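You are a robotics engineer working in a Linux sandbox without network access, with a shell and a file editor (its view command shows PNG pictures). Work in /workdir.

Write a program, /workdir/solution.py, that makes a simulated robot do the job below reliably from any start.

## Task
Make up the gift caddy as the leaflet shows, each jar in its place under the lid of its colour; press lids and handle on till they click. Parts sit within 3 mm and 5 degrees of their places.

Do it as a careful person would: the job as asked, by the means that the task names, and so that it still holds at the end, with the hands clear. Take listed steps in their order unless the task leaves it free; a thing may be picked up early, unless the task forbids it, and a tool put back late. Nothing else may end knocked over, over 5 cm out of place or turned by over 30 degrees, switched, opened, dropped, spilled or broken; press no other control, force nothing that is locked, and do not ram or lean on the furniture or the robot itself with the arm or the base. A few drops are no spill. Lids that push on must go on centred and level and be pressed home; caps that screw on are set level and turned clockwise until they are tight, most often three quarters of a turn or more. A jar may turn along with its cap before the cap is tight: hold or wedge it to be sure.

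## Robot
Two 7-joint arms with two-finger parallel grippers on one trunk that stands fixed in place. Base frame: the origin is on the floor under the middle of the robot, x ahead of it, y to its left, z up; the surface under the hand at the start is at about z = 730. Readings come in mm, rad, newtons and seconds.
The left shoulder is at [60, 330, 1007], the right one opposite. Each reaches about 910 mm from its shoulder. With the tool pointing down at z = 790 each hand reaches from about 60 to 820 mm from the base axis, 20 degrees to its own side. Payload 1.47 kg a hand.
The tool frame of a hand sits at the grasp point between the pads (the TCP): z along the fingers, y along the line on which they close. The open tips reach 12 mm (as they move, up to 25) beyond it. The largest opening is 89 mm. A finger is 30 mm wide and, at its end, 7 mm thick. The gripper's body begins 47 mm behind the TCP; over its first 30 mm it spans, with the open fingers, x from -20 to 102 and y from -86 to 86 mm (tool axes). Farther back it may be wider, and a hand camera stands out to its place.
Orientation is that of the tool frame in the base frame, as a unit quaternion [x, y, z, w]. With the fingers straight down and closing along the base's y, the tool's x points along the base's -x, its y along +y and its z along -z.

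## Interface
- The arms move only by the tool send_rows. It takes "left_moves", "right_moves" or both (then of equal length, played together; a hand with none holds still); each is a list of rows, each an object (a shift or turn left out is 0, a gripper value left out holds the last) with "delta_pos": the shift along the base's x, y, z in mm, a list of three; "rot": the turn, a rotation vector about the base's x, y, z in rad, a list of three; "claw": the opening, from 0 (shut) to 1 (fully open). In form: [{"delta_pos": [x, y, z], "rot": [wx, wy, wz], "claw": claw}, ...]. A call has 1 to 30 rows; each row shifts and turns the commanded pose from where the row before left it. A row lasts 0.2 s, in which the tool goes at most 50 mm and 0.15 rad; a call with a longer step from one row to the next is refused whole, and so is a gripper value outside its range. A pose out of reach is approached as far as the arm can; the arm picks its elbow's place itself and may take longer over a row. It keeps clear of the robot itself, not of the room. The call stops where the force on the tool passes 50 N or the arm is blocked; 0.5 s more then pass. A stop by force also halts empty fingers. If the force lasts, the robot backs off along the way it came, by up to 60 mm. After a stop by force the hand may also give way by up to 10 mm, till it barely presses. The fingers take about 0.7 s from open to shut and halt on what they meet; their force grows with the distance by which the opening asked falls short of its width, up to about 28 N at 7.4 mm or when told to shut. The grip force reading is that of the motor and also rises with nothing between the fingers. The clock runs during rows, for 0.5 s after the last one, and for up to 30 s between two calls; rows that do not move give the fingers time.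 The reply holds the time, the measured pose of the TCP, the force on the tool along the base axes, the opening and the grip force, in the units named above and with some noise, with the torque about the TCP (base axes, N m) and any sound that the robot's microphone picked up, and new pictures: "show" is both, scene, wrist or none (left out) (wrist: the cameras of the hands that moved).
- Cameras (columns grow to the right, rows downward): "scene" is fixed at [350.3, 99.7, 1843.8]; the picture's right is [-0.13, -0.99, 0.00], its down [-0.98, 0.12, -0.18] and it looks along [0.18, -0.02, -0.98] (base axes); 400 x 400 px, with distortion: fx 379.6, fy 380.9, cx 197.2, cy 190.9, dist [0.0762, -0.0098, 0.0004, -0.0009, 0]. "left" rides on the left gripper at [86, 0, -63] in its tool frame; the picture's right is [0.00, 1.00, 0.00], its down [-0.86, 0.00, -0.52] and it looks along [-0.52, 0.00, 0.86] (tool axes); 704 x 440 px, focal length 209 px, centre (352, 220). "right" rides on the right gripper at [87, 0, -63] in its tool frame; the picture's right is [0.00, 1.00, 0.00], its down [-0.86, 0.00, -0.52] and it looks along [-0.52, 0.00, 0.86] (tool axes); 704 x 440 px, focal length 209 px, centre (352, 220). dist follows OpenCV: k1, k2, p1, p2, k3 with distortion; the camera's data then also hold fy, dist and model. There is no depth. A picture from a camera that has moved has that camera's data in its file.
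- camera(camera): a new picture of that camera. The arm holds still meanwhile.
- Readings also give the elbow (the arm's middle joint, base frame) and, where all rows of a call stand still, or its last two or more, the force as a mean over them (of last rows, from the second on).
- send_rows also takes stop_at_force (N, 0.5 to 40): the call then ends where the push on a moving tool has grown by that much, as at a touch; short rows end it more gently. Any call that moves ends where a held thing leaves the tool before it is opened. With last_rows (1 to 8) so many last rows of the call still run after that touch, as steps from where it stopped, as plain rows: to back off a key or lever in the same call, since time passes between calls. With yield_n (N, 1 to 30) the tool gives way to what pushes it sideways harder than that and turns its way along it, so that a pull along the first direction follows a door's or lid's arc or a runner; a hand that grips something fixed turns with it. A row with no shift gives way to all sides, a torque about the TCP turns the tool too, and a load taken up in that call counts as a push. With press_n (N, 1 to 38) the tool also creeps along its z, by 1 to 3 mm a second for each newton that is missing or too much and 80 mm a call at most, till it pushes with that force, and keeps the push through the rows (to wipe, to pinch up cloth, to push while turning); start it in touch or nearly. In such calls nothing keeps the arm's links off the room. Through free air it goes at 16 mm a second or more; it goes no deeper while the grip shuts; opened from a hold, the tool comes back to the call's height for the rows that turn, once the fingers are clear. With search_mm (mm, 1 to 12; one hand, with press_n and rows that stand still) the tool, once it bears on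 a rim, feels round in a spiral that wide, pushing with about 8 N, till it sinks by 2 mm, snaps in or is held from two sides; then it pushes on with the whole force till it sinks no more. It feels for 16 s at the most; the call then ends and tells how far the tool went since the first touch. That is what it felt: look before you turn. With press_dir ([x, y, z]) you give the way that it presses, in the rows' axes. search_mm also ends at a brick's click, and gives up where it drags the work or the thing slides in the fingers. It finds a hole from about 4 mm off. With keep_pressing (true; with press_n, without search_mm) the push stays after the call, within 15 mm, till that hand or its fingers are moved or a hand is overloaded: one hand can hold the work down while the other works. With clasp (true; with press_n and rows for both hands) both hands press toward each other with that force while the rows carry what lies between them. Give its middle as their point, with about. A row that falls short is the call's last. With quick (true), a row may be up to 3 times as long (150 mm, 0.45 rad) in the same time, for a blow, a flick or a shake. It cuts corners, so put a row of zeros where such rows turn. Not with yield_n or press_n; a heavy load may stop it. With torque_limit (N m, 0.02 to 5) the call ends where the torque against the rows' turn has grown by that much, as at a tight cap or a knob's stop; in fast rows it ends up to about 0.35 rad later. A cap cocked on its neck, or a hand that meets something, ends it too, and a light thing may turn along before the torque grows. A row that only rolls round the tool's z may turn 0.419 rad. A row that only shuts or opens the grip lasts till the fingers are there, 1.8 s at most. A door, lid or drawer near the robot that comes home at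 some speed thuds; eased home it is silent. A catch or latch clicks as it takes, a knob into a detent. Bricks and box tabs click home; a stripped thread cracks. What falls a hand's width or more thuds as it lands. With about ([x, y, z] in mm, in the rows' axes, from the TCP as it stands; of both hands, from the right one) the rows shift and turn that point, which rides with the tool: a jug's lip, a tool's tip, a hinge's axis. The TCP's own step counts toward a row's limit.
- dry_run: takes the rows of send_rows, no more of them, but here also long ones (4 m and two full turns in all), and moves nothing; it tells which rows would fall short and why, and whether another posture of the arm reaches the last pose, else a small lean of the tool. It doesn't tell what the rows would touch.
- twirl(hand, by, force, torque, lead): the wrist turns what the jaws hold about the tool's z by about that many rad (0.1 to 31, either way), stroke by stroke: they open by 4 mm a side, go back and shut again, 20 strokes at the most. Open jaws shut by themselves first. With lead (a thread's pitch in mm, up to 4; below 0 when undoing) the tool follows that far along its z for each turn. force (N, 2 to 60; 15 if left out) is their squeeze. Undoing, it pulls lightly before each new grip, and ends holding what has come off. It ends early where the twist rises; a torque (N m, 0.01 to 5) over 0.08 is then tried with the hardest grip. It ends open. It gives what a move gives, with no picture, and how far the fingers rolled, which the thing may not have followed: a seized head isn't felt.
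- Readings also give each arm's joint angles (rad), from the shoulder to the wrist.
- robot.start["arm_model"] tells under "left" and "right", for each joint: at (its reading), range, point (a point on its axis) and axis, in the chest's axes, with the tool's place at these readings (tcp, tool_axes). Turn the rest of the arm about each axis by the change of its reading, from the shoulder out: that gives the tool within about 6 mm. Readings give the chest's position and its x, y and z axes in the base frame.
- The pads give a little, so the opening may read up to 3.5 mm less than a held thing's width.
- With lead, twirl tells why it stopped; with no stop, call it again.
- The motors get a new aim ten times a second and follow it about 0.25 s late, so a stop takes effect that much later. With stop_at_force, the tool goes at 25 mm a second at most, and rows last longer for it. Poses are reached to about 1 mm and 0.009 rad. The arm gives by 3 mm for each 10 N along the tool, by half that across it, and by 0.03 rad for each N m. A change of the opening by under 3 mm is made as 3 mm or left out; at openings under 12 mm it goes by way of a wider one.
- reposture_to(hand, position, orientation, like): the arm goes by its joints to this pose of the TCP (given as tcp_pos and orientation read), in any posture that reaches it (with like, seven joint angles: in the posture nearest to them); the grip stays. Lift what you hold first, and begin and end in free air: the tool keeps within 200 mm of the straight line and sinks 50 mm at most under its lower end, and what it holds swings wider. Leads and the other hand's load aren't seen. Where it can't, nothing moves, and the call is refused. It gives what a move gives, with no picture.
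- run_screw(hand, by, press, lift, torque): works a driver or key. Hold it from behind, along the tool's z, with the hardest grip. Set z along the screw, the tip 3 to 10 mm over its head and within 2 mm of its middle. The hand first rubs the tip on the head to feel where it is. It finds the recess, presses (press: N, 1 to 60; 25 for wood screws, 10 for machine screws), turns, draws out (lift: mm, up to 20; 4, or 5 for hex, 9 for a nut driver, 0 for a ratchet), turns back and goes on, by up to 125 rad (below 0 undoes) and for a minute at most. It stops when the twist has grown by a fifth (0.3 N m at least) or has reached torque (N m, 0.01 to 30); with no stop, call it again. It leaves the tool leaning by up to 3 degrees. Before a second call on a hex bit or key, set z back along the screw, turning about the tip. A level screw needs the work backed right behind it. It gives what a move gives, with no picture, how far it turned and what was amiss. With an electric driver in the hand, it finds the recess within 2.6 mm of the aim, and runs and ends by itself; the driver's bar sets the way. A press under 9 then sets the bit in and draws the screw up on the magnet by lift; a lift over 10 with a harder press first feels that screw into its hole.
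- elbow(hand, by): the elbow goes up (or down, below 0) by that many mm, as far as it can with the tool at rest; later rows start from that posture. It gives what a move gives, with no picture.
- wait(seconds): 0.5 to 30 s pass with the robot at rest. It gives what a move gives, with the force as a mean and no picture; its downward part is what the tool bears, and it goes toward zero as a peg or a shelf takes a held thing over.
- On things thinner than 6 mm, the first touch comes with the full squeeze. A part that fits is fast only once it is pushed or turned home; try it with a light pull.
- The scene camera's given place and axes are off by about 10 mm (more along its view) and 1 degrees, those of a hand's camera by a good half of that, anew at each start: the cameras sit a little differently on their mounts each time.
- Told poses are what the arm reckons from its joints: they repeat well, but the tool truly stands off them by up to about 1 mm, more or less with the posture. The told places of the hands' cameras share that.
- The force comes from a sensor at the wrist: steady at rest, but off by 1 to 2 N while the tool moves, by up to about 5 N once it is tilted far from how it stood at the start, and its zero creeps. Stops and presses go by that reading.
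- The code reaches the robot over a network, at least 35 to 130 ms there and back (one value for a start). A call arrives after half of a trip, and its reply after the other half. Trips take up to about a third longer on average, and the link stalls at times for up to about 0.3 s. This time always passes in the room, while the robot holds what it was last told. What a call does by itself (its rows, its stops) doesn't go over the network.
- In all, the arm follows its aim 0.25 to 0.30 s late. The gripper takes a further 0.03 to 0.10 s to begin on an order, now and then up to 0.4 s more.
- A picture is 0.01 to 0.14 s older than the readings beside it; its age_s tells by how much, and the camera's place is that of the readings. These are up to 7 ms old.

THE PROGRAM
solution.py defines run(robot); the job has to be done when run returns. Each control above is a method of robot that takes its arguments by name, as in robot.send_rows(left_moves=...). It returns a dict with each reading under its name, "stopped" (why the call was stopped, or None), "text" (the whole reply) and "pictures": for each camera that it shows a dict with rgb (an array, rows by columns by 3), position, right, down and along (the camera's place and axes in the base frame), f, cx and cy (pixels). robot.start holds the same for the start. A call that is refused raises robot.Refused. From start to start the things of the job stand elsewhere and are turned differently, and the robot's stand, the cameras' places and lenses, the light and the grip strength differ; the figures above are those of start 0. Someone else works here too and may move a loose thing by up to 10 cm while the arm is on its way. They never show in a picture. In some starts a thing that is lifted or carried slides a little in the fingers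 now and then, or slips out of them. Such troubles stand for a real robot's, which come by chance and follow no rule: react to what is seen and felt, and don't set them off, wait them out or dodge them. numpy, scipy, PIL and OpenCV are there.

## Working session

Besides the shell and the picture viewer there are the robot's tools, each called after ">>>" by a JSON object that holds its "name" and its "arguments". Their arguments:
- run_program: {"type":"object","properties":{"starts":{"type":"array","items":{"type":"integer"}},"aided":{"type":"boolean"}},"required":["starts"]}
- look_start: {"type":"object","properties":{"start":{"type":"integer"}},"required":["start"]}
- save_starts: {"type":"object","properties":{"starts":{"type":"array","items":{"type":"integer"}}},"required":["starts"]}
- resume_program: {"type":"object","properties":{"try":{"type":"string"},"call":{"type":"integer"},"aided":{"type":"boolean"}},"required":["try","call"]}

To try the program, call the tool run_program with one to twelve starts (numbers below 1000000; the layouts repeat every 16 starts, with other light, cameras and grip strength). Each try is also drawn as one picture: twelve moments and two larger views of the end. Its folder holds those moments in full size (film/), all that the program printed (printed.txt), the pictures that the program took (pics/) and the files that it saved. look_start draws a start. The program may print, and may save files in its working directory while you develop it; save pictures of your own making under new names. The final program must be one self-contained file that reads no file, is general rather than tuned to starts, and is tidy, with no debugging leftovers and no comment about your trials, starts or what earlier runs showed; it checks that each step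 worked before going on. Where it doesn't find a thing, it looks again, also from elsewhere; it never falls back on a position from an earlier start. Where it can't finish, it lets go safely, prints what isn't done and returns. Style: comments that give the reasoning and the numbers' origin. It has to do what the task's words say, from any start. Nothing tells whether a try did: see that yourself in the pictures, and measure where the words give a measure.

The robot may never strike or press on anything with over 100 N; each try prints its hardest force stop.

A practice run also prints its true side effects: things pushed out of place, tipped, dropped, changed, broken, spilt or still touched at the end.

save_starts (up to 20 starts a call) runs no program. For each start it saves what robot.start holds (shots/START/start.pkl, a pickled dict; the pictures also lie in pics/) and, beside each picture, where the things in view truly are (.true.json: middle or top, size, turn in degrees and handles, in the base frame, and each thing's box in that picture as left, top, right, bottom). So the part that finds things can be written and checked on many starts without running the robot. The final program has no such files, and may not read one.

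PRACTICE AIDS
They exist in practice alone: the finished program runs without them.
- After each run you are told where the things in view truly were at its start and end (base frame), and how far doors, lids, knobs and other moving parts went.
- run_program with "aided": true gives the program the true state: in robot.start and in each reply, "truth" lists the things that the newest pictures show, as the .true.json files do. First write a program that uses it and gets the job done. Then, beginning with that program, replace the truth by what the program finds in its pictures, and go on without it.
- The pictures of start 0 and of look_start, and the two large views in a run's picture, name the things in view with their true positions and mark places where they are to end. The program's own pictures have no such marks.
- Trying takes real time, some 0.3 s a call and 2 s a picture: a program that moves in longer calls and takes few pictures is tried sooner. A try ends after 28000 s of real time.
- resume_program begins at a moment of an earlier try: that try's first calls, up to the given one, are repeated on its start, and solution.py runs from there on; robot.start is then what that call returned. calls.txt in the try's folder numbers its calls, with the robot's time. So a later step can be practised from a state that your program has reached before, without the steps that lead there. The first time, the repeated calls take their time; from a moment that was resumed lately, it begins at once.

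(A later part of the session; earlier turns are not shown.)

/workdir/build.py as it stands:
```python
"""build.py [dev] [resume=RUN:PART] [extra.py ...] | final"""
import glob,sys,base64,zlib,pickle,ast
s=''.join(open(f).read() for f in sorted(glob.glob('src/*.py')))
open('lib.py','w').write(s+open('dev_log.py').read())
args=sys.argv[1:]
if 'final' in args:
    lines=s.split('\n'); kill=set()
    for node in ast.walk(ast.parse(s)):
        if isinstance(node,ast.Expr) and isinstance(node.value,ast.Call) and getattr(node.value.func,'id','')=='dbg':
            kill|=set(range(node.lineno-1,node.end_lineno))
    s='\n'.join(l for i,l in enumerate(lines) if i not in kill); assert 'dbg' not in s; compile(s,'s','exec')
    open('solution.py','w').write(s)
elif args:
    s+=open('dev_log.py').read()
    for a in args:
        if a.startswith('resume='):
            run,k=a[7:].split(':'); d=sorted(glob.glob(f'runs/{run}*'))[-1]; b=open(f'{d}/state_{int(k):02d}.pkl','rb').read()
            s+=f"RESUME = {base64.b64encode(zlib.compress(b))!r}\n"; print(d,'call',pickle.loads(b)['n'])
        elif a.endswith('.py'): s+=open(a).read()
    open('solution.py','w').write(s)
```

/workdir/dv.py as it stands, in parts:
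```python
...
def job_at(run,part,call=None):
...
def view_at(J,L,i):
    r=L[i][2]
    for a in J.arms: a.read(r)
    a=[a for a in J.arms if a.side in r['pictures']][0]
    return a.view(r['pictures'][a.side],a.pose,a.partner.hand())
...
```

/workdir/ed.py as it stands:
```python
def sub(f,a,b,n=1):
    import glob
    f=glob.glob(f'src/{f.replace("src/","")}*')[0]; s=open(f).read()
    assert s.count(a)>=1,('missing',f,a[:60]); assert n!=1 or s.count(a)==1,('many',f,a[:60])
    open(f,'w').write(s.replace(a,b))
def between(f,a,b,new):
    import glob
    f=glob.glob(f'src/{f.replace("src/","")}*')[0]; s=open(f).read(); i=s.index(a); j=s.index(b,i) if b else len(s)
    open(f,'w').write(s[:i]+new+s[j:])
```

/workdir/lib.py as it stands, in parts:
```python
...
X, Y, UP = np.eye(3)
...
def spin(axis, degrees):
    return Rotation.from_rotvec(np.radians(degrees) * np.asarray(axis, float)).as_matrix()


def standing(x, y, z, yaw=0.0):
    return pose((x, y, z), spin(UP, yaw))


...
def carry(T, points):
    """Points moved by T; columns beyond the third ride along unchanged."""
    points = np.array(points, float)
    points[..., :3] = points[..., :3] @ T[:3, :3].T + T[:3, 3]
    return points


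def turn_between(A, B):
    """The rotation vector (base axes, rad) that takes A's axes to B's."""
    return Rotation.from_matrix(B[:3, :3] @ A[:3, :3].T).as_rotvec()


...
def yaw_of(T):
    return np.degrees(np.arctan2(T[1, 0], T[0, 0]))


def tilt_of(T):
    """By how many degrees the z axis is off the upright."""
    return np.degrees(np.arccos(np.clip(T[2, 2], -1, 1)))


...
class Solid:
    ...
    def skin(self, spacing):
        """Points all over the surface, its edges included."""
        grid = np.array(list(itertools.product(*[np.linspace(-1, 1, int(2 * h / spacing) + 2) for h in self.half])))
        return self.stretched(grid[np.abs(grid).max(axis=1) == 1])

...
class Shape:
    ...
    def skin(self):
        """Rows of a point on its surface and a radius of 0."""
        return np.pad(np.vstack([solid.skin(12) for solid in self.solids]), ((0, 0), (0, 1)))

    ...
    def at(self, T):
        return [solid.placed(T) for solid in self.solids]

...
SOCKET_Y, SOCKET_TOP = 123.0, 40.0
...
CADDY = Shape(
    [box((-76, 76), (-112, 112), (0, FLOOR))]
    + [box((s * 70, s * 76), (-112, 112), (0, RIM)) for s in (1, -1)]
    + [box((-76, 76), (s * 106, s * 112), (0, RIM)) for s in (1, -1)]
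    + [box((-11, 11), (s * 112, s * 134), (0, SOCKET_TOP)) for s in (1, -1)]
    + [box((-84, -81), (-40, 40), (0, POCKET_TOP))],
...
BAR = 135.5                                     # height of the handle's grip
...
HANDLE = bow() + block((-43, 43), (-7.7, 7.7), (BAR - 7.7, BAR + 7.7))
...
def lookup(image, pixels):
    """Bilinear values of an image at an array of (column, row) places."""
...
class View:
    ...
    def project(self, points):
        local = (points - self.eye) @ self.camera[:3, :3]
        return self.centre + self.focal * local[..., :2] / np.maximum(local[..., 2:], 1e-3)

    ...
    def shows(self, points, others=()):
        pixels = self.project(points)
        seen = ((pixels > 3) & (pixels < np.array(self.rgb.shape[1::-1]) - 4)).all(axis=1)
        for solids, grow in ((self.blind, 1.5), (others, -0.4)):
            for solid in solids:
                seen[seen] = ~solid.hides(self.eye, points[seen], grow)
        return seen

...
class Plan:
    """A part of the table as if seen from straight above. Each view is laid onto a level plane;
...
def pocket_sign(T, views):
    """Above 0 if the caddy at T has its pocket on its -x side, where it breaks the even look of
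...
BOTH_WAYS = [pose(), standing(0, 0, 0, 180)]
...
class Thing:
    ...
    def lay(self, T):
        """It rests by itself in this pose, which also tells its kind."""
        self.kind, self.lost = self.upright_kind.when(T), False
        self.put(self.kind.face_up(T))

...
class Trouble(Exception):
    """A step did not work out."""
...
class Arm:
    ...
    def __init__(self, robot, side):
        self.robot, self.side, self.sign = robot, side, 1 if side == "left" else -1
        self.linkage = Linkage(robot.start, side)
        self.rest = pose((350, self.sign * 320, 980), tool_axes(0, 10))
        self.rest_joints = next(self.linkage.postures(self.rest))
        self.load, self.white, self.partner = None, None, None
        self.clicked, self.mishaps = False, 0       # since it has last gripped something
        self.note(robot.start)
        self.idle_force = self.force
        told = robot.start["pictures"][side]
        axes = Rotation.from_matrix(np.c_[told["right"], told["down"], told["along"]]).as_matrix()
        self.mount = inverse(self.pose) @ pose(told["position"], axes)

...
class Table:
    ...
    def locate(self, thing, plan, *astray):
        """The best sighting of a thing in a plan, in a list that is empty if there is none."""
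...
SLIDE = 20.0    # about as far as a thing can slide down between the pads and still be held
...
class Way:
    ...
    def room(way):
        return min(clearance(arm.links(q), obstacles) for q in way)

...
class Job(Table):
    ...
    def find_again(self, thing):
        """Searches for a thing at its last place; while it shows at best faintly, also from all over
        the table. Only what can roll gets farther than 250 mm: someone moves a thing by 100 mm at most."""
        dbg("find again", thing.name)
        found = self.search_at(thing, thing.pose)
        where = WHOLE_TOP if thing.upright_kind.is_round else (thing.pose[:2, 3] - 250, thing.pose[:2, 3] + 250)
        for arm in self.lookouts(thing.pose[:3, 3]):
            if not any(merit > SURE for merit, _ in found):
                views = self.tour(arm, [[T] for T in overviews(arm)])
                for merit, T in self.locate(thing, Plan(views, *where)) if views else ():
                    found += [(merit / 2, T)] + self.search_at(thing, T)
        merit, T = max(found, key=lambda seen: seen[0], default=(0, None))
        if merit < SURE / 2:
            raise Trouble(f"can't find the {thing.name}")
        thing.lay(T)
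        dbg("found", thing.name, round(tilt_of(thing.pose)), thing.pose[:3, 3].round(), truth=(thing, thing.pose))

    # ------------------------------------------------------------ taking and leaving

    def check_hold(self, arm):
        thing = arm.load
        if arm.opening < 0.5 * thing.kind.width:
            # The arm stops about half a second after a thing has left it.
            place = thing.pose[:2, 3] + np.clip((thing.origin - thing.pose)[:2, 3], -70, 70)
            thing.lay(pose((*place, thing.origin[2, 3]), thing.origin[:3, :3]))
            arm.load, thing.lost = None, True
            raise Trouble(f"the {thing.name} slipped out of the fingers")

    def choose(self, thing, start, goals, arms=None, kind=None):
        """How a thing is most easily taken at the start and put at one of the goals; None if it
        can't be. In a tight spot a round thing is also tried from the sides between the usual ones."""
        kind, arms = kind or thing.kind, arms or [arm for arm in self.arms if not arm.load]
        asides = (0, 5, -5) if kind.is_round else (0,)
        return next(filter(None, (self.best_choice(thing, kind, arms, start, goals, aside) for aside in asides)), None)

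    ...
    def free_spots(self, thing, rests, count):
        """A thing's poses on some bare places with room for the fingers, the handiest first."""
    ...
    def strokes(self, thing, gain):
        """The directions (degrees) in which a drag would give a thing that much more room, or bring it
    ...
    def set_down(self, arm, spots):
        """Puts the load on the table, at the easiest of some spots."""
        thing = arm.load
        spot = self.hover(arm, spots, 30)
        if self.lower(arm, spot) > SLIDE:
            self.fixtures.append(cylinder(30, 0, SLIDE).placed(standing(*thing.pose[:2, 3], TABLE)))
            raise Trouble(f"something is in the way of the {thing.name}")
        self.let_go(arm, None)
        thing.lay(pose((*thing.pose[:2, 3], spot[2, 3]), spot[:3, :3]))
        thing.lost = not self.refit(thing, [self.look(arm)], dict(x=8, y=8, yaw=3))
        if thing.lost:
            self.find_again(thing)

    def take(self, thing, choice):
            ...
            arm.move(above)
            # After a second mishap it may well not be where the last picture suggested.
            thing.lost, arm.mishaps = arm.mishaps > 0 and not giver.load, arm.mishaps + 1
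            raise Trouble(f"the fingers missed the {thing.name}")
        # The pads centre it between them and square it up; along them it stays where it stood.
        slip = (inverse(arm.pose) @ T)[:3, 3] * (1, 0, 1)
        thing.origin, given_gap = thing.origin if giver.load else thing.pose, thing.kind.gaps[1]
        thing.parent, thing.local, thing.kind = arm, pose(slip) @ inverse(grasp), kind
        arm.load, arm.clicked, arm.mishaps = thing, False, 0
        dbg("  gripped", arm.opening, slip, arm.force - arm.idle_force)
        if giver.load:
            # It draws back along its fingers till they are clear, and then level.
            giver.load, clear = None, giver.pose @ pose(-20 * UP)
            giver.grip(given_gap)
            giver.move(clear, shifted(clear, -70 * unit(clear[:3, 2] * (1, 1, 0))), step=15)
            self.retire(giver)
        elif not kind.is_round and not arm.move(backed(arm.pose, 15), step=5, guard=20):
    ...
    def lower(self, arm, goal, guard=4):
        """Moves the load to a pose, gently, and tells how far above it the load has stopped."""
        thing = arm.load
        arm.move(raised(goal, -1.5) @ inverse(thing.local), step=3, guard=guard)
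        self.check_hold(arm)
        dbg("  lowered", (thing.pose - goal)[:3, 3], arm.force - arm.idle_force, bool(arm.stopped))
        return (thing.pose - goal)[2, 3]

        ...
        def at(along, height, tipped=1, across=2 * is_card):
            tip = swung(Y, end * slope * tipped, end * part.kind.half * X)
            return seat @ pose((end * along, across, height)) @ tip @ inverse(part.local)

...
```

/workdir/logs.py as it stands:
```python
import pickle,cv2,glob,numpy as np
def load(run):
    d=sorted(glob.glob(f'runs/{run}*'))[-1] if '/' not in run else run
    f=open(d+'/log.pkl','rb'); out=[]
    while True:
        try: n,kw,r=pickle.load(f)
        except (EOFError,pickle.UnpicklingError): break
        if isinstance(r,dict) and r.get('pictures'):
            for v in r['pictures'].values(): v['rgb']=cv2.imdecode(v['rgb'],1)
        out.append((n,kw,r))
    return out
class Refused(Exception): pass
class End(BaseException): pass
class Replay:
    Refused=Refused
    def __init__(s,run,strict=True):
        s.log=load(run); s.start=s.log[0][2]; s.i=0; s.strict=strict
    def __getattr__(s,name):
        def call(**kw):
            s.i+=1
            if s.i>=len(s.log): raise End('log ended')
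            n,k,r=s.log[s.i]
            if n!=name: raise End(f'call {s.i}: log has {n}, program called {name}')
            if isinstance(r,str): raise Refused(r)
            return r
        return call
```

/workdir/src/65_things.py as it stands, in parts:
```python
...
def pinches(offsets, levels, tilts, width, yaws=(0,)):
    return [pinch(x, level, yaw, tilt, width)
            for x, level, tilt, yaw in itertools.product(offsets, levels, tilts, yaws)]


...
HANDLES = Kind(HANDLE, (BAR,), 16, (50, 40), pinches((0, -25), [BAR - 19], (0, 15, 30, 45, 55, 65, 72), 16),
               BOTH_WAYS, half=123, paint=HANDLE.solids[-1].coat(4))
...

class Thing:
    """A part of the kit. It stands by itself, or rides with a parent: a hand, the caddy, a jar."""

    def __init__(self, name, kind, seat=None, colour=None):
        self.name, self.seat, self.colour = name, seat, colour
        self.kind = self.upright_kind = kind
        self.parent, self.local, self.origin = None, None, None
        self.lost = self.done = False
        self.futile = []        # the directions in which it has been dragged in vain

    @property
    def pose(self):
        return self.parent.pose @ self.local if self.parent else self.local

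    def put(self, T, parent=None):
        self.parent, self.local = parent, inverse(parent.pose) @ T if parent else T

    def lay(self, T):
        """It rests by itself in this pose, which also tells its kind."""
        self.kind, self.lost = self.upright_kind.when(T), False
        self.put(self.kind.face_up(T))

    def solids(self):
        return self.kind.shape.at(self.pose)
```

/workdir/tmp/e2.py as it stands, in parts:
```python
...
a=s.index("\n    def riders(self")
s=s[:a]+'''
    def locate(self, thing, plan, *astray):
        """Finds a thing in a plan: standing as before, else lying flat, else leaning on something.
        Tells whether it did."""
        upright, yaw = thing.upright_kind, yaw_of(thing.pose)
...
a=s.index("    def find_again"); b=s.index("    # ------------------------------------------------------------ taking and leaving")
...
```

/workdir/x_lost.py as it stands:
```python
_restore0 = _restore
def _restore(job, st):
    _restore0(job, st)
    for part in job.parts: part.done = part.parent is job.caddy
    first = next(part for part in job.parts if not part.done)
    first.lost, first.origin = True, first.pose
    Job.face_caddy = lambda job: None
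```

View /workdir/runs/056_start136/film.png

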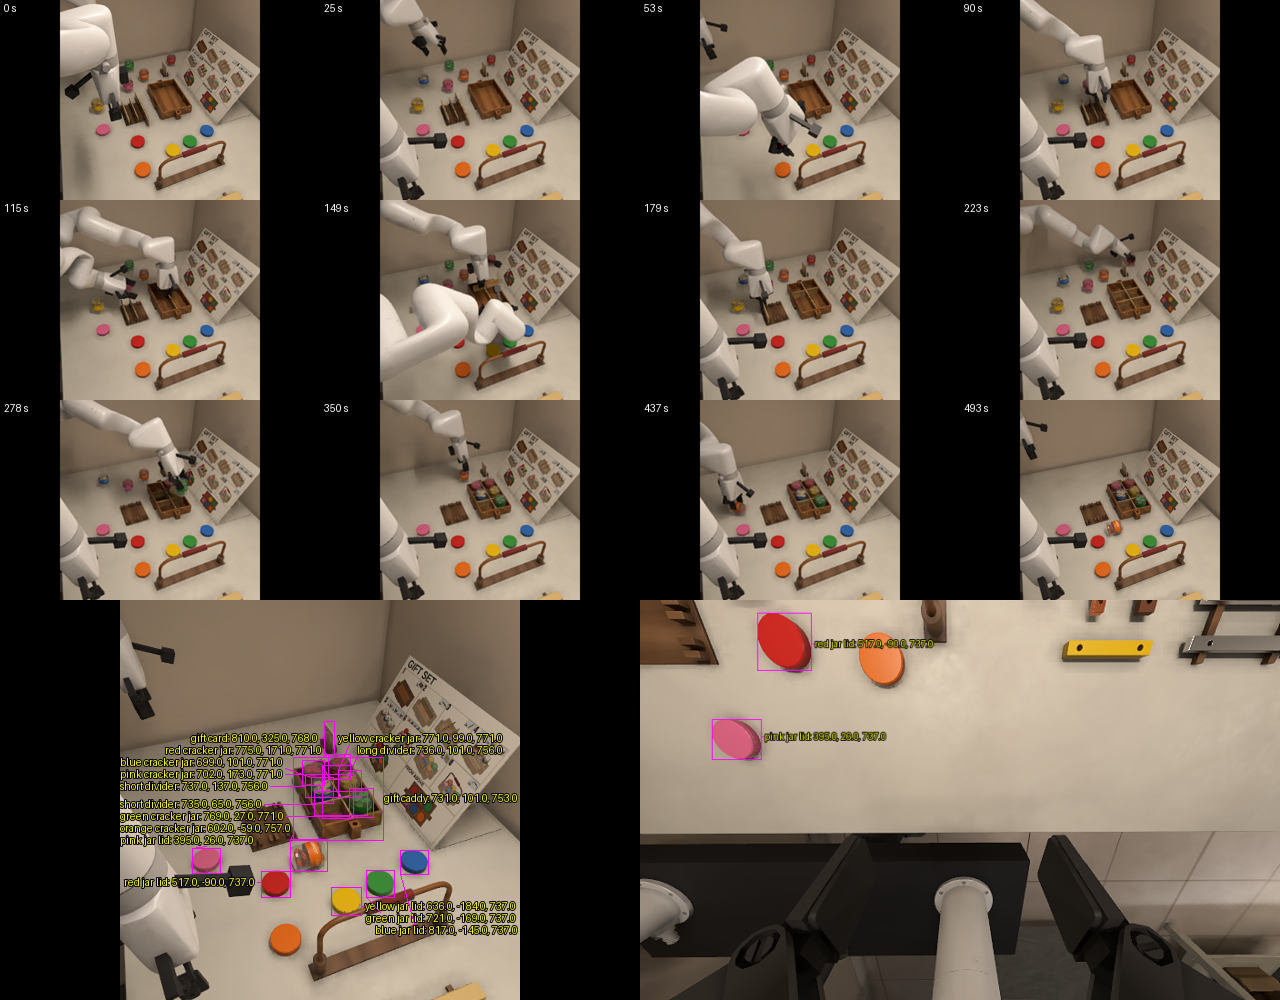

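```bash
cd /workdir && cat > tmp/t136.py <<'E'
import logs,numpy as np,sys
np.set_printoptions(precision=2,suppress=True,linewidth=200)
L=logs.load(sys.argv[1]); off=int(sys.argv[2]); side=sys.argv[5] if len(sys.argv)>5 else 'left'
for i in range(int(sys.argv[3]),int(sys.argv[4])):
    n,kw,r=L[i-off]; rows=kw.get(side+'_moves',[])
    d=np.sum([x.get('delta_pos',[0,0,0]) for x in rows],axis=0) if rows else ''
    print(i,n,len(rows),d,{k:v for k,v in kw.items() if 'moves' not in k and k not in('position','like','orientation')},'->',r[side+'_tcp_pos'],r[side+'_force'],r[side+'_wrist_torque'],r[side+'_opening'],r[side+'_finger_force'],(r['stopped'] or '')[:110],r.get('heard'))
E
PYTHONPATH=.:$PYTHONPATH python tmp/t136.py 056_start136 162 177 213
```

```text
177 reposture_to 0  {'hand': 'left'} -> [721.9, 346.3, 808.1] [-0.1, -0.3, 0.0] [0.05, -0.02, 0.02] 73.9 0.1  None
178 send_rows 2 [0 0 0] {'show': 'wrist'} -> [721.8, 346.6, 808.6] [0.3, -0.2, 0.2] [0.05, 0.03, 0.0] 73.9 0.1  None
179 send_rows 10 [ -1.45  -1.14 -44.79] {'stop_at_force': 4} -> [721.0, 345.8, 763.9] [0.0, -0.3, 0.2] [0.06, -0.02, 0.0] 73.9 0.0  None
180 send_rows 1 [0 0 0] {} -> [721.0, 345.8, 764.2] [0.0, -0.3, 0.4] [0.06, -0.01, 0.01] 52.8 28.2  None
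181 send_rows 3 [-0.02  0.02 15.  ] {'stop_at_force': 20} -> [720.5, 345.9, 779.4] [0.1, -0.1, -0.5] [0.03, 0.01, 0.02] 52.8 27.7  None
182 send_rows 30 [-153.66 -121.36   15.  ] {} -> [566.5, 224.9, 794.9] [1.1, -0.5, 2.3] [0.02, -0.04, -0.01] 43.1 27.0  None
183 send_rows 4 [-10.98  -8.67  -0.2 ] {} -> [556.0, 216.6, 795.1] [1.2, 0.1, 3.2] [0.03, -0.02, 0.01] 43.1 27.1  None
184 send_rows 11 [ -0.13  -0.73 -32.4 ] {'stop_at_force': 4} -> [555.2, 216.4, 795.2] [-0.3, 0.6, 2.9] [0.0, 0.07, -0.02] 43.1 26.7 stopped in row 2 (left hand): the force on the tool changed by as much as was asked; the commanded pose now li None
185 send_rows 3 [ 0.  0. 25.] {'stop_at_force': 10} -> [555.3, 216.3, 819.7] [-0.1, -0.4, -0.4] [0.07, -0.01, -0.01] 42.9 24.8  None
186 send_rows 3 [ 0.  0. 25.] {'stop_at_force': 10} -> [555.2, 217.1, 844.5] [0.3, -0.1, -0.3] [0.02, 0.04, 0.0] 42.5 24.9  None
187 send_rows 19 [-161.07  -61.23  -50.3 ] {} -> [395.7, 155.0, 795.5] [1.4, -0.1, 3.8] [0.13, 0.01, -0.02] 42.5 25.0  None
188 send_rows 11 [ -1.57   0.87 -32.8 ] {'stop_at_force': 4} -> [395.3, 154.9, 795.5] [0.4, -0.2, 0.5] [0.04, -0.01, 0.0] 42.5 24.1 stopped in row 2 (left hand): the force on the tool changed by as much as was asked; the commanded pose now li None
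189 send_rows 3 [ 0.  0. 25.] {'stop_at_force': 10} -> [394.8, 154.7, 820.3] [0.1, -0.2, -0.3] [0.03, 0.01, -0.01] 42.5 24.8  None
190 send_rows 12 [ 56.9 175.3 -26.1] {} -> [452.7, 330.6, 795.7] [-1.3, -1.9, 5.3] [-0.05, -0.06, -0.03] 42.5 24.3  None
191 send_rows 12 [ -1.   -0.6 -33. ] {'stop_at_force': 4} -> [452.8, 331.0, 795.8] [0.6, -0.4, 0.2] [0.08, 0.02, 0.0] 42.5 24.3 stopped in row 2 (left hand): the force on the tool changed by as much as was asked; the commanded pose now li None
192 send_rows 3 [ 0.  0. 25.] {'stop_at_force': 10} -> [451.5, 330.0, 820.4] [0.0, -0.5, -0.5] [0.09, -0.01, 0.0] 42.5 24.0  None
193 send_rows 9 [150.2   0.  -26.2] {} -> [603.0, 330.4, 795.9] [-1.2, -0.6, 4.0] [0.04, 0.11, 0.0] 42.5 23.8  None
194 send_rows 12 [ -1.3  -0.4 -33.2] {'stop_at_force': 4} -> [603.0, 330.7, 796.0] [0.2, -0.1, 1.5] [0.05, 0.0, 0.0] 42.5 23.9 stopped in row 3 (left hand): the force on the tool changed by as much as was asked; the commanded pose now li None
195 send_rows 3 [ 0.  0. 25.] {'stop_at_force': 10} -> [602.1, 330.3, 820.5] [0.1, -0.4, -0.5] [0.06, 0.01, 0.0] 42.5 23.6  None
196 send_rows 7 [ 89.6 -30.3 -26.3] {} -> [692.1, 299.4, 796.3] [-1.0, -0.4, 3.5] [0.03, 0.11, 0.0] 42.0 23.7  None
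197 send_rows 12 [ -0.4   0.6 -33.6] {'stop_at_force': 4} -> [692.6, 299.4, 796.4] [0.1, -0.3, 0.9] [0.04, 0.01, 0.0] 42.0 23.2 stopped in row 3 (left hand): the force on the tool changed by as much as was asked; the commanded pose now li None
198 send_rows 3 [ 0.  0. 25.] {'stop_at_force': 10} -> [691.2, 299.8, 820.8] [-0.2, -0.4, -0.5] [0.06, -0.04, 0.0] 42.0 23.4  None
199 send_rows 12 [-239.5  -59.8  -26.6] {} -> [453.1, 239.4, 796.1] [-0.1, -0.2, 2.1] [0.06, -0.04, 0.0] 42.0 23.8  None
200 send_rows 12 [ -1.4   0.6 -33.4] {'stop_at_force': 4} -> [452.8, 239.5, 796.2] [-0.4, -0.1, 2.0] [0.04, 0.0, 0.01] 42.0 23.1 stopped in row 2 (left hand): the force on the tool changed by as much as was asked; the commanded pose now li None
201 send_rows 3 [ 0.  0. 25.] {'stop_at_force': 10} -> [452.7, 240.1, 820.9] [0.1, -0.3, -0.4] [0.05, 0.0, 0.0] 42.0 22.8  None
202 send_rows 13 [ -28.57 -294.23  -26.7 ] {} -> [423.6, -55.6, 796.1] [0.6, -0.2, 3.2] [0.08, 0.0, 0.0] 42.0 23.1  None
203 send_rows 12 [  0.53   1.47 -33.4 ] {'stop_at_force': 4} -> [423.4, -55.6, 796.2] [0.0, -0.8, 0.9] [0.07, -0.02, 0.0] 42.0 24.0 stopped in row 2 (left hand): the force on the tool changed by as much as was asked; the commanded pose now li None
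204 send_rows 3 [ 0.  0. 25.] {'stop_at_force': 10} -> [423.3, -54.4, 821.1] [0.1, -0.4, -0.5] [0.07, 0.01, -0.01] 42.0 23.2  None
205 send_rows 7 [-29.17 -89.73 -26.9 ] {} -> [394.8, -145.2, 796.4] [-0.2, 0.8, 3.6] [0.07, 0.02, 0.0] 42.0 22.8  None
206 send_rows 12 [ -0.67   1.07 -33.7 ] {'stop_at_force': 4} -> [394.8, -145.4, 796.5] [-0.3, -0.7, 0.0] [0.05, -0.04, 0.0] 42.0 22.7 stopped in row 2 (left hand): the force on the tool changed by as much as was asked; the commanded pose now li None
207 send_rows 3 [ 0.  0. 25.] {'stop_at_force': 10} -> [394.9, -143.9, 821.1] [0.1, -0.4, -0.4] [0.07, 0.0, 0.01] 42.0 23.2  None
208 send_rows 22 [296.8 533.9 -26.9] {} -> [693.0, 391.4, 797.8] [0.3, 0.1, 5.5] [0.06, 0.06, 0.0] 40.5 27.6  None
209 send_rows 12 [ -1.3  -1.4 -35.1] {'stop_at_force': 4} -> [692.8, 391.1, 797.9] [0.4, 0.3, 1.6] [0.07, 0.06, -0.01] 40.5 28.1 stopped in row 3 (left hand): the force on the tool changed by as much as was asked; the commanded pose now li None
210 send_rows 22 [ -91.1 -451.1   -8.7] {} -> [602.5, -61.8, 797.6] [-2.3, 1.4, 11.8] [0.12, 0.12, 0.0] 40.5 27.6  None
211 send_rows 12 [ -0.8   1.8 -34.9] {'stop_at_force': 4} -> [602.0, -61.7, 797.7] [-0.2, -0.3, 1.4] [0.08, -0.04, 0.01] 40.5 27.9 stopped in row 3 (left hand): the force on the tool changed by as much as was asked; the commanded pose now li None
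212 send_rows 1 [0 0 0] {} -> [601.3, -60.6, 797.7] [0.3, -0.4, 0.2] [0.05, 0.03, 0.01] 68.4 0.0  None
```

```bash
cd /workdir && python - <<'E'
import cv2
im=cv2.imread('runs/056_start136/film/10_437s.png'); print(im.shape)
cv2.imwrite('tmp/a.png',cv2.resize(im[100:330,100:380],None,fx=4,fy=4,interpolation=cv2.INTER_CUBIC))
E
```

```text
(400, 640, 3)
```

View /workdir/tmp/a.png

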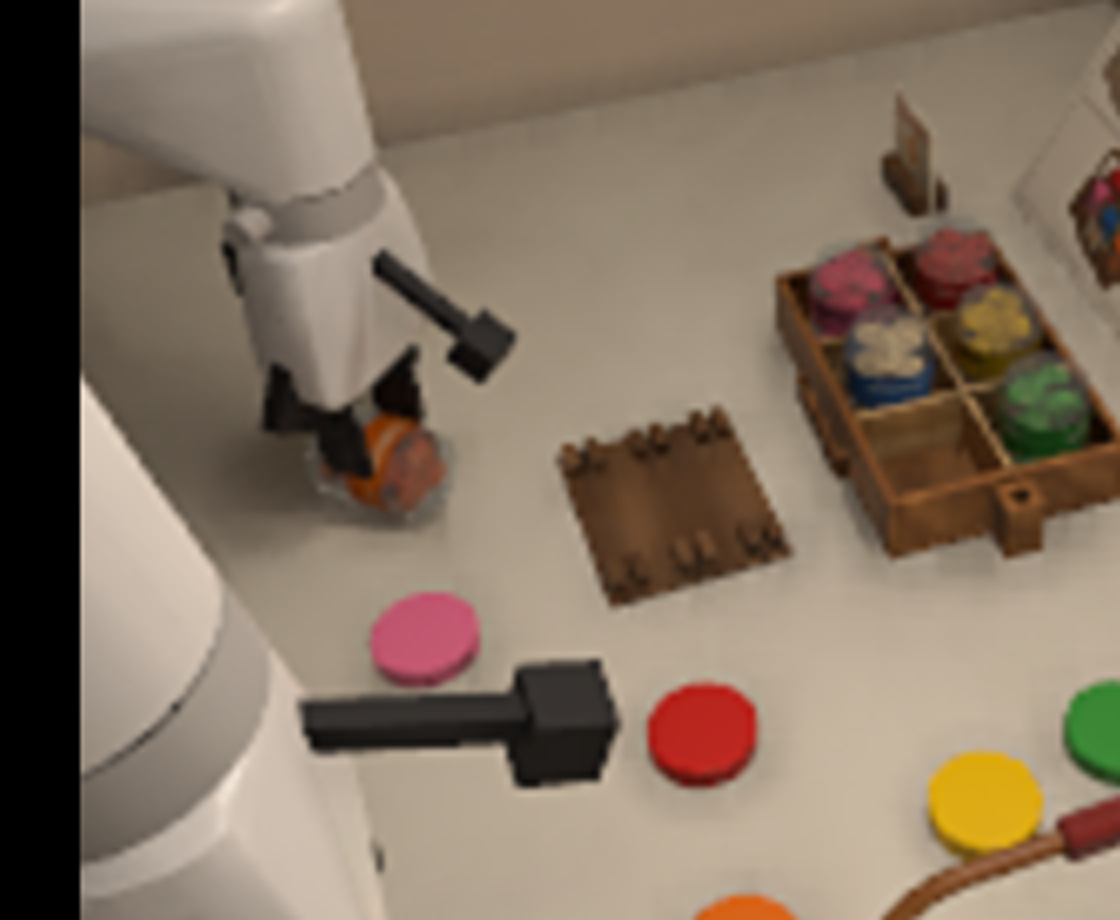

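```bash
cd /workdir && python build.py dev resume=055_start131:16 x_lost.py
```

```text
runs/055_start131 call 354
```

>>> {"name": "resume_program", "arguments": {"try": "054_start131", "call": 380, "aided": true}}

```text
start 131: the program ran to its end; ended at 841 s after 17 calls; force stops 0; side effects: none; picture: runs/057_start131/film.png
truly, at the start (base frame, mm): gift caddy middle [713.0, 96.0, 753.0], turned -91.0 degrees; long divider middle [590.0, 80.0, 754.0], turned -90.0 degrees; short divider middle [510.0, 80.0, 754.0], turned -90.0 degrees; short divider middle [550.0, 80.0, 754.0], turned -90.0 degrees; red cracker jar middle [891.0, 326.0, 765.0], turned 104.0 degrees; yellow cracker jar middle [447.0, 117.0, 765.0], turned -30.0 degrees; green cracker jar middle [578.0, 252.0, 765.0], turned -165.0 degrees; pink cracker jar middle [475.0, 241.0, 765.0], turned -175.0 degrees; blue cracker jar middle [713.0, 400.0, 765.0], turned -92.0 degrees; orange cracker jar middle [486.0, 381.0, 765.0], turned -46.0 degrees; gift card middle [810.0, 325.0, 768.0], turned -90.0 degrees; red jar lid middle [353.0, -148.0, 737.0], turned 5.0 degrees; yellow jar lid middle [455.0, -99.0, 737.0], turned -161.0 degrees; green jar lid middle [428.0, 24.0, 737.0], turned -127.0 degrees; pink jar lid middle [640.0, -353.0, 737.0], turned -21.0 degrees; blue jar lid middle [614.0, -119.0, 737.0], turned -86.0 degrees
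truly, at the end (base frame, mm): gift caddy middle [711.0, 99.0, 753.0], turned -91.0 degrees; long divider middle [715.0, 98.0, 756.0], turned -91.0 degrees; short divider middle [714.0, 63.0, 756.0], turned 179.0 degrees; short divider middle [716.0, 135.0, 756.0], turned -2.0 degrees; red cracker jar middle [753.0, 169.0, 771.0], turned 118.0 degrees; yellow cracker jar middle [751.0, 98.0, 771.0], turned -51.0 degrees; green cracker jar middle [749.0, 26.0, 771.0], turned 166.0 degrees; pink cracker jar middle [680.0, 172.0, 771.0], turned -175.0 degrees; blue cracker jar middle [679.0, 100.0, 771.0], turned -167.0 degrees; orange cracker jar middle [677.0, 27.0, 771.0], turned -91.0 degrees; gift card middle [635.0, 100.0, 768.0], turned -91.0 degrees; red jar lid middle [753.0, 169.0, 803.0], turned 20.0 degrees; yellow jar lid middle [751.0, 98.0, 803.0], turned -160.0 degrees; green jar lid middle [749.0, 26.0, 803.0], turned -124.0 degrees; pink jar lid middle [680.0, 172.0, 803.0], turned 99.0 degrees; blue jar lid middle [679.0, 100.0, 803.0], turned -87.0 degrees
Stopped: no hand can set the handle upright. Not in place: handle.
371 t841 cpu 26
```

```bash
cd /workdir && cut -c1-180 runs/057_start131/dbg.txt | tail -32 | head -20; cat > tmp/t131.py <<'E'
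from dv import *
import time
J,L=job_at('057_start131',16,call=354+15)
for p in J.parts[:-1]: p.done=True
h=J.handle; h.origin=h.pose
idx=[i for i in range(355,len(L)) if isinstance(L[i][2],dict) and list(L[i][2].get('pictures') or ())==['right']]
vs=[view_at(J,L,i) for i in idx[-3:]]
lib.dbg=lambda *a,**k:None
plan=Plan(vs,(250,-700),(800,-200))
m,T=J.locate(h,plan)[0]; h.lay(T); print(m,T,tilt_of(T))
pickle.dump(T,open('tmp/t131.pkl','wb'))
c=J.ground[0]; im=cv2.cvtColor((c.room.clip(0,40)*6).astype(np.uint8),cv2.COLOR_GRAY2BGR)
def draw(P,col):
    for p in P: 
        x,y=((p[:2]-c.corner)/2).round().astype(int); im[y,x]=col
draw(carry(T,HANDLE.skin[:,:3]),(0,0,255))
for s in J.fixtures[3:6]: draw(s.skin(4),(0,255,0))
im=im.transpose(1,0,2)[::-1,::-1]
cv2.imwrite('tmp/a.png',cv2.resize(im[100:,330:],None,fx=3,fy=3,interpolation=cv2.INTER_NEAREST))
print(list(J.strokes(h,-100)))
E
PYTHONPATH=.:$PYTHONPATH python tmp/t131.py
```

```text
369   825   candidate handle [ 598.4 -541.   812.5] [-0.1  0.9 -0.5] 0.27
369   825   candidate handle [ 601.7 -555.   780.6] [-0.1  1.  -0.2] 0.3
369   825   candidate handle [ 602.2 -556.9  767.7] [-0.1  1.  -0.1] 0.38
369   825   candidate handle [ 603.  -557.9  736.7] [-0.1  1.   0.1] 0.36
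369   825   candidate handle [ 606.  -557.1  731.6] [-0.1  1.   0.1] 0.35
369   825   merits handle [0.24, 0.27, 0.44, 0.6, 0.6]
369   825 found handle 86 [ 579. -289.  738.]
369   825 handle: right cost 33.9 tilt 45 x -38 yaw 0 -> 88 [ 0.7 -0.2 -0.   2.1 -0.7  0.8  1.1]
369   825 handle: left cost 29.2 tilt 15 x -27 yaw 0 -> -92 [ 0.7  0.3 -0.   1.3 -0.2  1.4  0.7]
369   825 TROUBLE no hand can set the handle upright
369   825 STOPPED Traceback (most recent call last):
  File "solution.py", line 2467, in run
    self.persist(self.install, part)
    ~~~~~~~~~~~~^^^^^^^^^^^^^^^^^^^^
  File "solution.py", line 2548, in _saving
    return _persist(job, step, *how)
  File "solution.py", line 2436, in persist
    return step(*how)
  File "solution.py", line 2411, in install
    self.fetch(part)
0.6059210156531329 [[   1.    -0.     0.1  578.5]
 [   0.1    0.1   -1.  -288.9]
 [   0.     1.     0.1  737.3]
 [   0.     0.     0.     1. ]] 86.04721532975125
[(np.float64(105.42213009152576), array([ 605.2, -429.9,  746.4])), (np.float64(85.42213009152576), array([ 578.3, -432.5,  745.6])), (np.float64(125.42213009152576), array([ 606.6, -424.6,  755. ])), (np.float64(65.42213009152576), array([ 575.9, -427.6,  754.1])), (np.float64(145.42213009152576), array([ 599.3, -429.1,  755. ])), (np.float64(145.42213009152576), array([ 606.1, -419.2,  754.6]))]
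```

View /workdir/tmp/a.png

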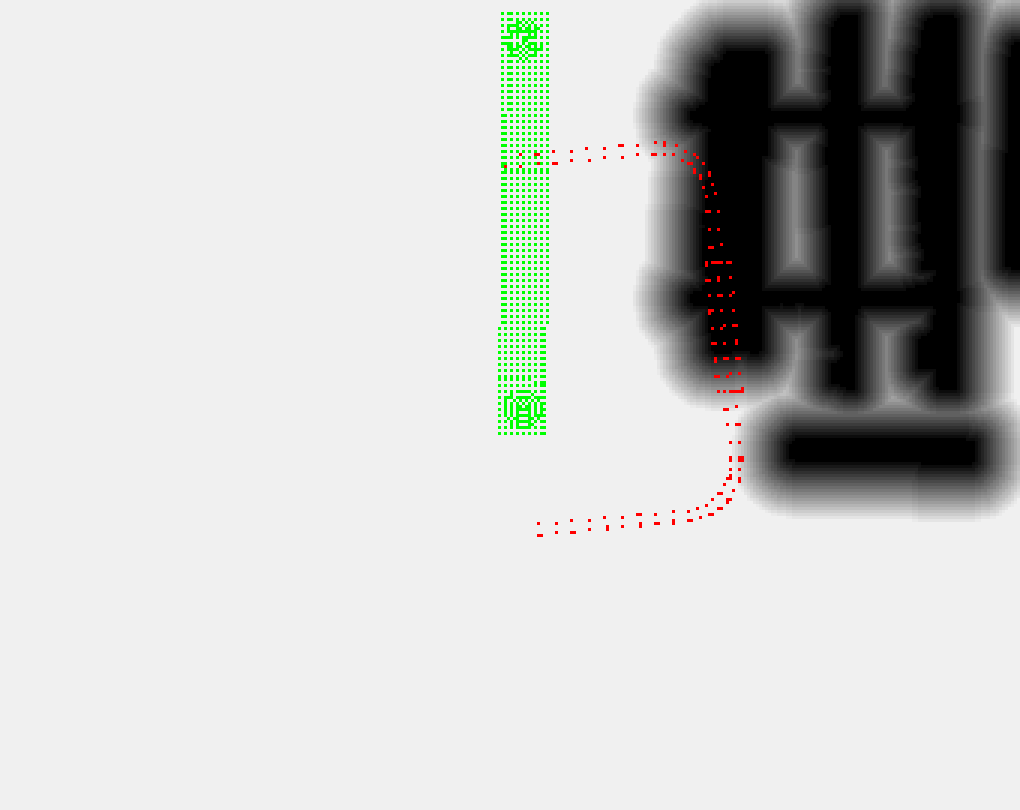

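```bash
cd /workdir && cat > tmp/t140.py <<'E'
from dv import *
J,L=job_at('055_start140',13,call=318)
def vals(T,views):
    spots = carry(T, list(itertools.product((-79, -82.5, -85), (-80, -60, 60, 80, -25, -8, 8, 25), [20])))
    out=[]
    for view in views:
        if view.shows(spots, CADDY.at(T)).all():
            beside, pocket = lookup(view.smooth, view.project(spots)).reshape(3, 2, 4, 3).mean(axis=2).swapaxes(0, 1)
            out.append(round(float(np.linalg.norm(pocket - beside) / np.linalg.norm(beside)),2))
    return out
idx=[i for i in range(309,319) if isinstance(L[i][2],dict) and L[i][2].get('pictures')]
vs=[view_at(J,L,i) for i in idx]; print(idx,[v.eye for v in vs])
T=J.caddy.pose; print(vals(T,vs),vals(T@BOTH_WAYS[1],vs))
import cv2
cv2.imwrite('tmp/a.png',np.hstack([v.rgb[...,::-1] for v in vs]))
# margins in the surveys
for d in sorted(glob.glob('runs/0[345]*/state_00.pkl'))[-45:]:
    run=d.split('/')[1]
    try: J,L=job_at(run,0)
    except Exception as e: continue
    if L[0] is None: continue
    idx=[i for i in range(1,34) if isinstance(L[i][2],dict) and L[i][2].get('pictures')]
    vs=[view_at(J,L,i) for i in idx]; T=J.caddy.pose
    t=[t for t in (L[0][2].get('truth') or []) if 'caddy' in t['name']]
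    print(run,round(pocket_sign(T,vs),2),round(pocket_sign(T@BOTH_WAYS[1],vs),2),vals(T,vs),vals(T@BOTH_WAYS[1],vs))
E
PYTHONPATH=.:$PYTHONPATH python tmp/t140.py
```

```text
[311, 314, 318] [array([ 659.3,   34.9, 1081.9]), array([ 534.1,   58.6, 1031. ]), array([713.7, -76.8, 981.7])]
[] []
030_start17 0.21 0.0 [0.47, 0.32, 0.64, 0.72, 0.51, 0.22, 0.36, 0.31] []
030_start19 0.36 0.0 [0.76, 0.47, 0.88, 0.84, 0.76, 0.38, 0.49, 0.37, 0.56] []
030_start23 0.35 0.0 [0.83, 0.47, 1.17, 0.57, 1.0, 0.58, 0.44, 0.27, 0.34, 0.53] []
030_start28 0.24 0.0 [0.46, 0.29, 0.69, 0.66, 0.66, 0.42, 0.41, 0.4] []
030_start30 0.4 -0.16 [0.77, 0.49, 0.71, 0.86, 0.96, 0.5, 0.26, 0.18] [0.04]
031_start38 0.49 0.0 [0.67, 0.71, 1.04, 0.97, 1.04, 0.33, 0.43, 0.39] []
031_start39 0.33 0.0 [0.73, 0.34, 1.14, 1.03, 0.59, 0.29, 0.34, 0.26, 0.53] []
031_start40 0.3 0.0 [0.72, 0.5, 0.87, 0.82, 0.77, 0.27, 0.32, 0.3, 0.5] []
031_start41 0.45 0.0 [0.68, 0.42, 0.62, 0.7, 0.78, 0.74, 0.27, 0.34] []
031_start42 0.26 0.0 [0.4, 0.46, 1.0, 0.79, 0.76, 0.37, 0.37, 0.32, 0.54] []
031_start43 -0.02 0.14 [0.17, 0.17, 0.19, 0.22, 0.17, 0.21, 0.12, 0.18, 0.16, 0.22] [0.34]
031_start44 0.41 0.0 [0.73, 0.54, 0.85, 0.61, 0.89, 0.9, 0.34, 0.45, 0.36] []
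031_start45 0.4 0.0 [0.56, 0.36, 0.76, 0.63, 0.84, 0.71, 0.4, 0.34] []
032_start46 0.33 -0.18 [0.58, 0.4, 0.63, 0.59, 0.72, 0.48, 0.23, 0.23] [0.02]
032_start47 0.32 0.0 [0.52, 0.31, 0.97, 0.81, 0.52, 0.38, 0.45, 0.47, 0.58] []
032_start48 0.32 0.0 [0.56, 0.37, 0.73, 0.63, 0.59, 0.31, 0.42, 0.38, 0.52] []
032_start49 0.46 0.0 [0.7, 0.6, 0.91, 0.66, 0.96, 0.8, 0.31, 0.42, 0.23] []
032_start50 -0.07 0.0 [0.17, 0.13, 0.18, 0.1, 0.13, 0.07, 0.1, 0.11, 0.17] []
032_start51 0.37 0.0 [0.75, 0.5, 1.03, 0.96, 0.75, 0.35, 0.39, 0.33, 0.57] []
032_start52 0.26 0.0 [0.51, 0.43, 0.67, 0.89, 0.31, 0.29, 0.37, 0.49] []
032_start53 0.28 0.0 [0.47, 0.34, 0.85, 0.73, 0.68, 0.48, 0.34, 0.36, 0.54] []
032_start54 0.39 0.0 [0.65, 0.54, 0.86, 0.81, 0.83, 0.24, 0.33, 0.26] []
032_start55 0.38 0.0 [0.68, 0.31, 0.99, 0.92, 0.55, 0.58, 0.42, 0.44, 0.58] []
032_start56 0.19 0.0 [0.41, 0.25, 0.62, 0.57, 0.53, 0.26, 0.37, 0.31] []
032_start57 0.39 0.0 [0.65, 0.3, 0.55, 0.62, 0.9, 0.74, 0.38, 0.3] []
042_start0 0.17 0.0 [0.37, 0.34, 0.7, 0.62, 0.47, 0.22, 0.35, 0.28, 0.43] []
042_start3 0.31 0.0 [0.62, 0.44, 0.83, 0.75, 0.58, 0.28, 0.36, 0.35, 0.51] []
042_start5 0.21 0.0 [0.34, 0.23, 0.59, 0.46, 0.5, 0.39, 0.4, 0.41, 0.55] []
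042_start8 0.2 0.0 [0.5, 0.39, 0.74, 0.4, 0.75, 0.56, 0.3, 0.39, 0.4] []
043_start0 0.16 0.0 [0.36, 0.29, 0.67, 0.64, 0.53, 0.21, 0.35, 0.29, 0.43] []
043_start5 0.16 0.0 [0.36, 0.27, 0.63, 0.52, 0.55, 0.27, 0.36, 0.35, 0.52] []
045_start94 0.25 -0.17 [0.42, 0.22, 0.49, 0.5, 0.57, 0.6, 0.32, 0.22] [0.03]
046_start104 0.22 0.0 [0.42, 0.32, 0.73, 0.72, 0.55, 0.28, 0.43, 0.36] []
046_start94 0.26 -0.17 [0.42, 0.21, 0.54, 0.5, 0.6, 0.58, 0.32, 0.25] [0.03]
048_start108 0.32 0.0 [0.8, 0.52, 0.86, 0.82, 0.53, 0.26, 0.43, 0.27] []
048_start113 0.33 0.0 [0.53, 0.45, 0.74, 0.59, 0.83, 0.76, 0.25, 0.34, 0.22] []
055_start131 0.32 0.0 [0.52, 0.35, 0.78, 0.67, 0.65, 0.4, 0.45, 0.4, 0.52] []
055_start136 0.34 0.0 [0.61, 0.45, 0.75, 0.8, 0.93, 0.34, 0.48, 0.39] []
055_start140 0.23 0.0 [0.43, 0.29, 0.74, 0.44, 0.7, 0.66, 0.22, 0.38, 0.27] []
```

View /workdir/tmp/a.png

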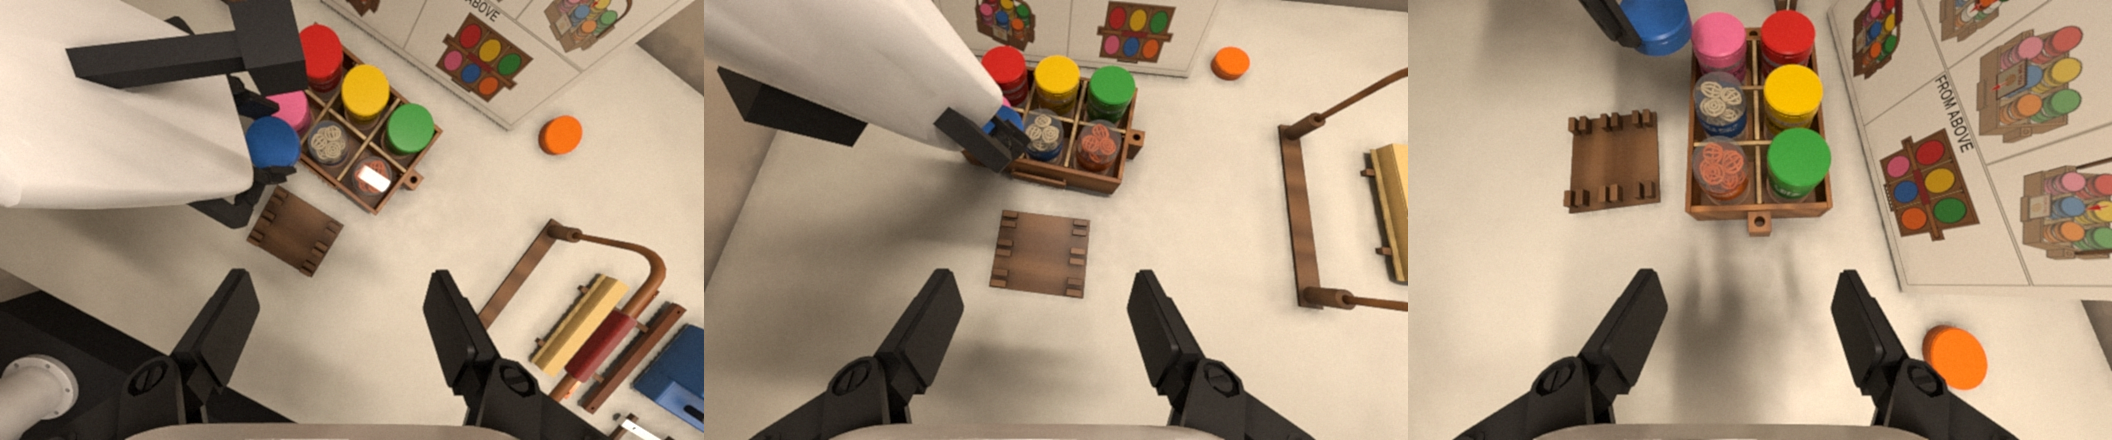

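```bash
cd /workdir && cat > tmp/e7.py <<'E'
from ed import *
sub('90','''            raise Trouble(f"can't find the {thing.name}")
        thing.lay(T)
''','''            raise Trouble(f"can't find the {thing.name}")
        if thing in (self.caddy, self.card):
            # What tells its front from its back may be hidden now, but it hasn't been turned right round.
            T = min(T, T @ thing.kind.flip, key=lambda T: np.linalg.norm(turn_between(thing.pose, T)))
        thing.lay(T)
''')
sub('90','''thing.lay(pose((*place, thing.origin[2, 3]), thing.origin[:3, :3]))''','''thing.lay(pose((*place, thing.origin[2, 3]), thing.pose[:3, :3]))''')
sub('90','''        if self.lower(arm, spot) > SLIDE:
''','''        # It may be stopped so high because it hangs by the very tips. Their opening shows that, or a second stop.
        if self.lower(arm, spot) > SLIDE and abs(arm.opening - thing.kind.width) < 7 and not arm.hindered:
            arm.hindered = True
''')
sub('90','''arm.load, arm.clicked, arm.mishaps = thing, False, 0''','''arm.load, arm.clicked, arm.hindered, arm.mishaps = thing, False, False, 0''')
sub('70','''self.clicked, self.mishaps = False, 0       # since''','''self.clicked, self.hindered, self.mishaps = False, False, 0     # since''')
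sub('65','''

class Thing:''','''# A handle whose grip has fallen against something is taken by a rod: beside the grip, or at a leg.
HANDLES.fallen.spare = dataclasses.replace(HANDLES.fallen, width=10, gaps=(28, 28), grasps=[
    pose(BAR * UP, spin(X, 90).T) @ standing(side * x, y, 0, yaw) @ grasp
    for side in (1, -1) for x, y, yaw in ((66, 0, 0), (SOCKET_Y, 55, 90), (SOCKET_Y, 100, 90))
    for grasp in pinches([0], [-3], (0, 25), 10, (0, 180))])


class Thing:''')
E
PYTHONPATH=.:$PYTHONPATH python tmp/e7.py && python build.py && sed -n 100,125p src/65_things.py && cat > tmp/t131b.py <<'E'
from dv import *
import time
J,L=job_at('057_start131',16,call=354+15)
for a in J.arms: a.pose,a.joints,a.opening=a.rest,a.rest_joints,88.8
h=J.handle; h.origin=h.pose; h.lay(pickle.load(open('tmp/t131.pkl','rb')))
for g in HANDLES.fallen.spare.grasps[::4]: print(g[:3,3],g[:3,1],g[:3,2])
t=time.time()
for goal in J.free_spots(h,h.kind.rests,10)[:4]:
    c=J.choose(h,h.pose,[goal],kind=h.kind.spare); print(goal[:3,3],yaw_of(goal),c and c.grasp[:3,3],time.time()-t)
print(len(J.free_spots(h,h.kind.rests,10)))
E
PYTHONPATH=.:$PYTHONPATH python tmp/t131b.py
```

```text
def can_fall(kind, lies, where, grasps, **changes):
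    """Tells how a kind is taken when it has fallen over; the grasps count from a height on its own axis."""
    grasps = [pose(where * UP, lies.T) @ grasp for grasp in grasps]
    kind.fallen = dataclasses.replace(kind, **dict(lies=lies, levels=(), turns=[pose()], grasps=grasps) | changes)


def edge_pinches(inner, outer):
    """Grasps across a divider's long edges, beside where the other hand will take it over. They are
    also rolled, for one that lies aslant; toward its top edge only at an end and with the camera
    outward, or the other hand would find no room."""
    return [pose(axes=spin(X, roll)) @ pinch(x, level - 20 * np.sin(np.radians(abs(roll))), yaw, 0, 40)
            for roll, level in itertools.product((0, -14, 14, -28, 28), (-0.8, 0.5))
            for x, yaw in itertools.product((-outer, -inner, inner, outer), (0, 180))
            if roll <= 0 or x == (-outer if yaw else outer)]


# An edge pinch would buckle the card, so the card is taken up only where it still stands or leans.
for divider, offsets in ((LONG, (42, 88)), (SHORT, (20, 52))):
    can_fall(divider, spin(X, 90), 20, edge_pinches(*offsets), width=40, gaps=(53, 53), sink=6,
             flip=swung(X, 180, 20 * UP), sign=functools.partial(notch_sign, divider.shape))
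can_fall(HANDLES, spin(X, 90), BAR, pinches((-25, 25), [-5], (0, 15, 30), 16, (0, 180)), gaps=(36, 36))
can_fall(JARS, spin(Y, 90), 38, pinches((0, -12), [-15], (0, -10, -20, -32, -44, 15, 30), 54, (0, 180)),
         shape=LYING_JAR, gaps=(74, 68), rolls=range(360), sign=foot_sign, flip=swung(X, 180, np.mean(BAND) * UP),
         steepest=138, righted=ANY_WAY)
# What is upside down is first set on its side. A lid's top then faces the robot, from where it can be taken again.
[ 66.   22.1 135.5] [ 0. -0.  1.] [ 0. -1. -0.]
[123.   22.1  80.5] [1. 0. 0.] [ 0. -1. -0.]
[123.   22.1  35.5] [1. 0. 0.] [ 0. -1. -0.]
[-66.   22.1 135.5] [ 0. -0.  1.] [ 0. -1. -0.]
[-123.    22.1   80.5] [1. 0. 0.] [ 0. -1. -0.]
[-123.    22.1   35.5] [1. 0. 0.] [ 0. -1. -0.]
   dbg handle: right cost 25.5 tilt 4 x 123 yaw 95 -> 45 [ 0.1  0.7 -0.   1.5 -0.1  0.9 -1.6]
[540.6  -9.4 737.7] -45.00000000000001 [123.   22.1  35.5] 0.3820788860321045
   dbg handle: right cost 25.4 tilt 4 x 123 yaw 95 -> 45 [ 0.1  0.7 -0.   1.5 -0.1  0.9 -1.6]
[480.6  20.6 737.7] -45.00000000000001 [123.   22.1  35.5] 0.6068289279937744
   dbg handle: right cost 25.3 tilt 4 x 123 yaw 95 -> 45 [ 0.1  0.7 -0.   1.5 -0.1  0.9 -1.6]
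[480.6  50.6 737.7] -45.00000000000001 [123.   22.1  35.5] 0.8376760482788086
   dbg handle: right cost 27.0 tilt 4 x 123 yaw -85 -> 90 [ 0.1  0.7 -0.   1.5 -0.1  0.9  1.6]
[ 430.  -161.6  737.7] -180.0 [123.   22.1  35.5] 1.088332176208496
31
```

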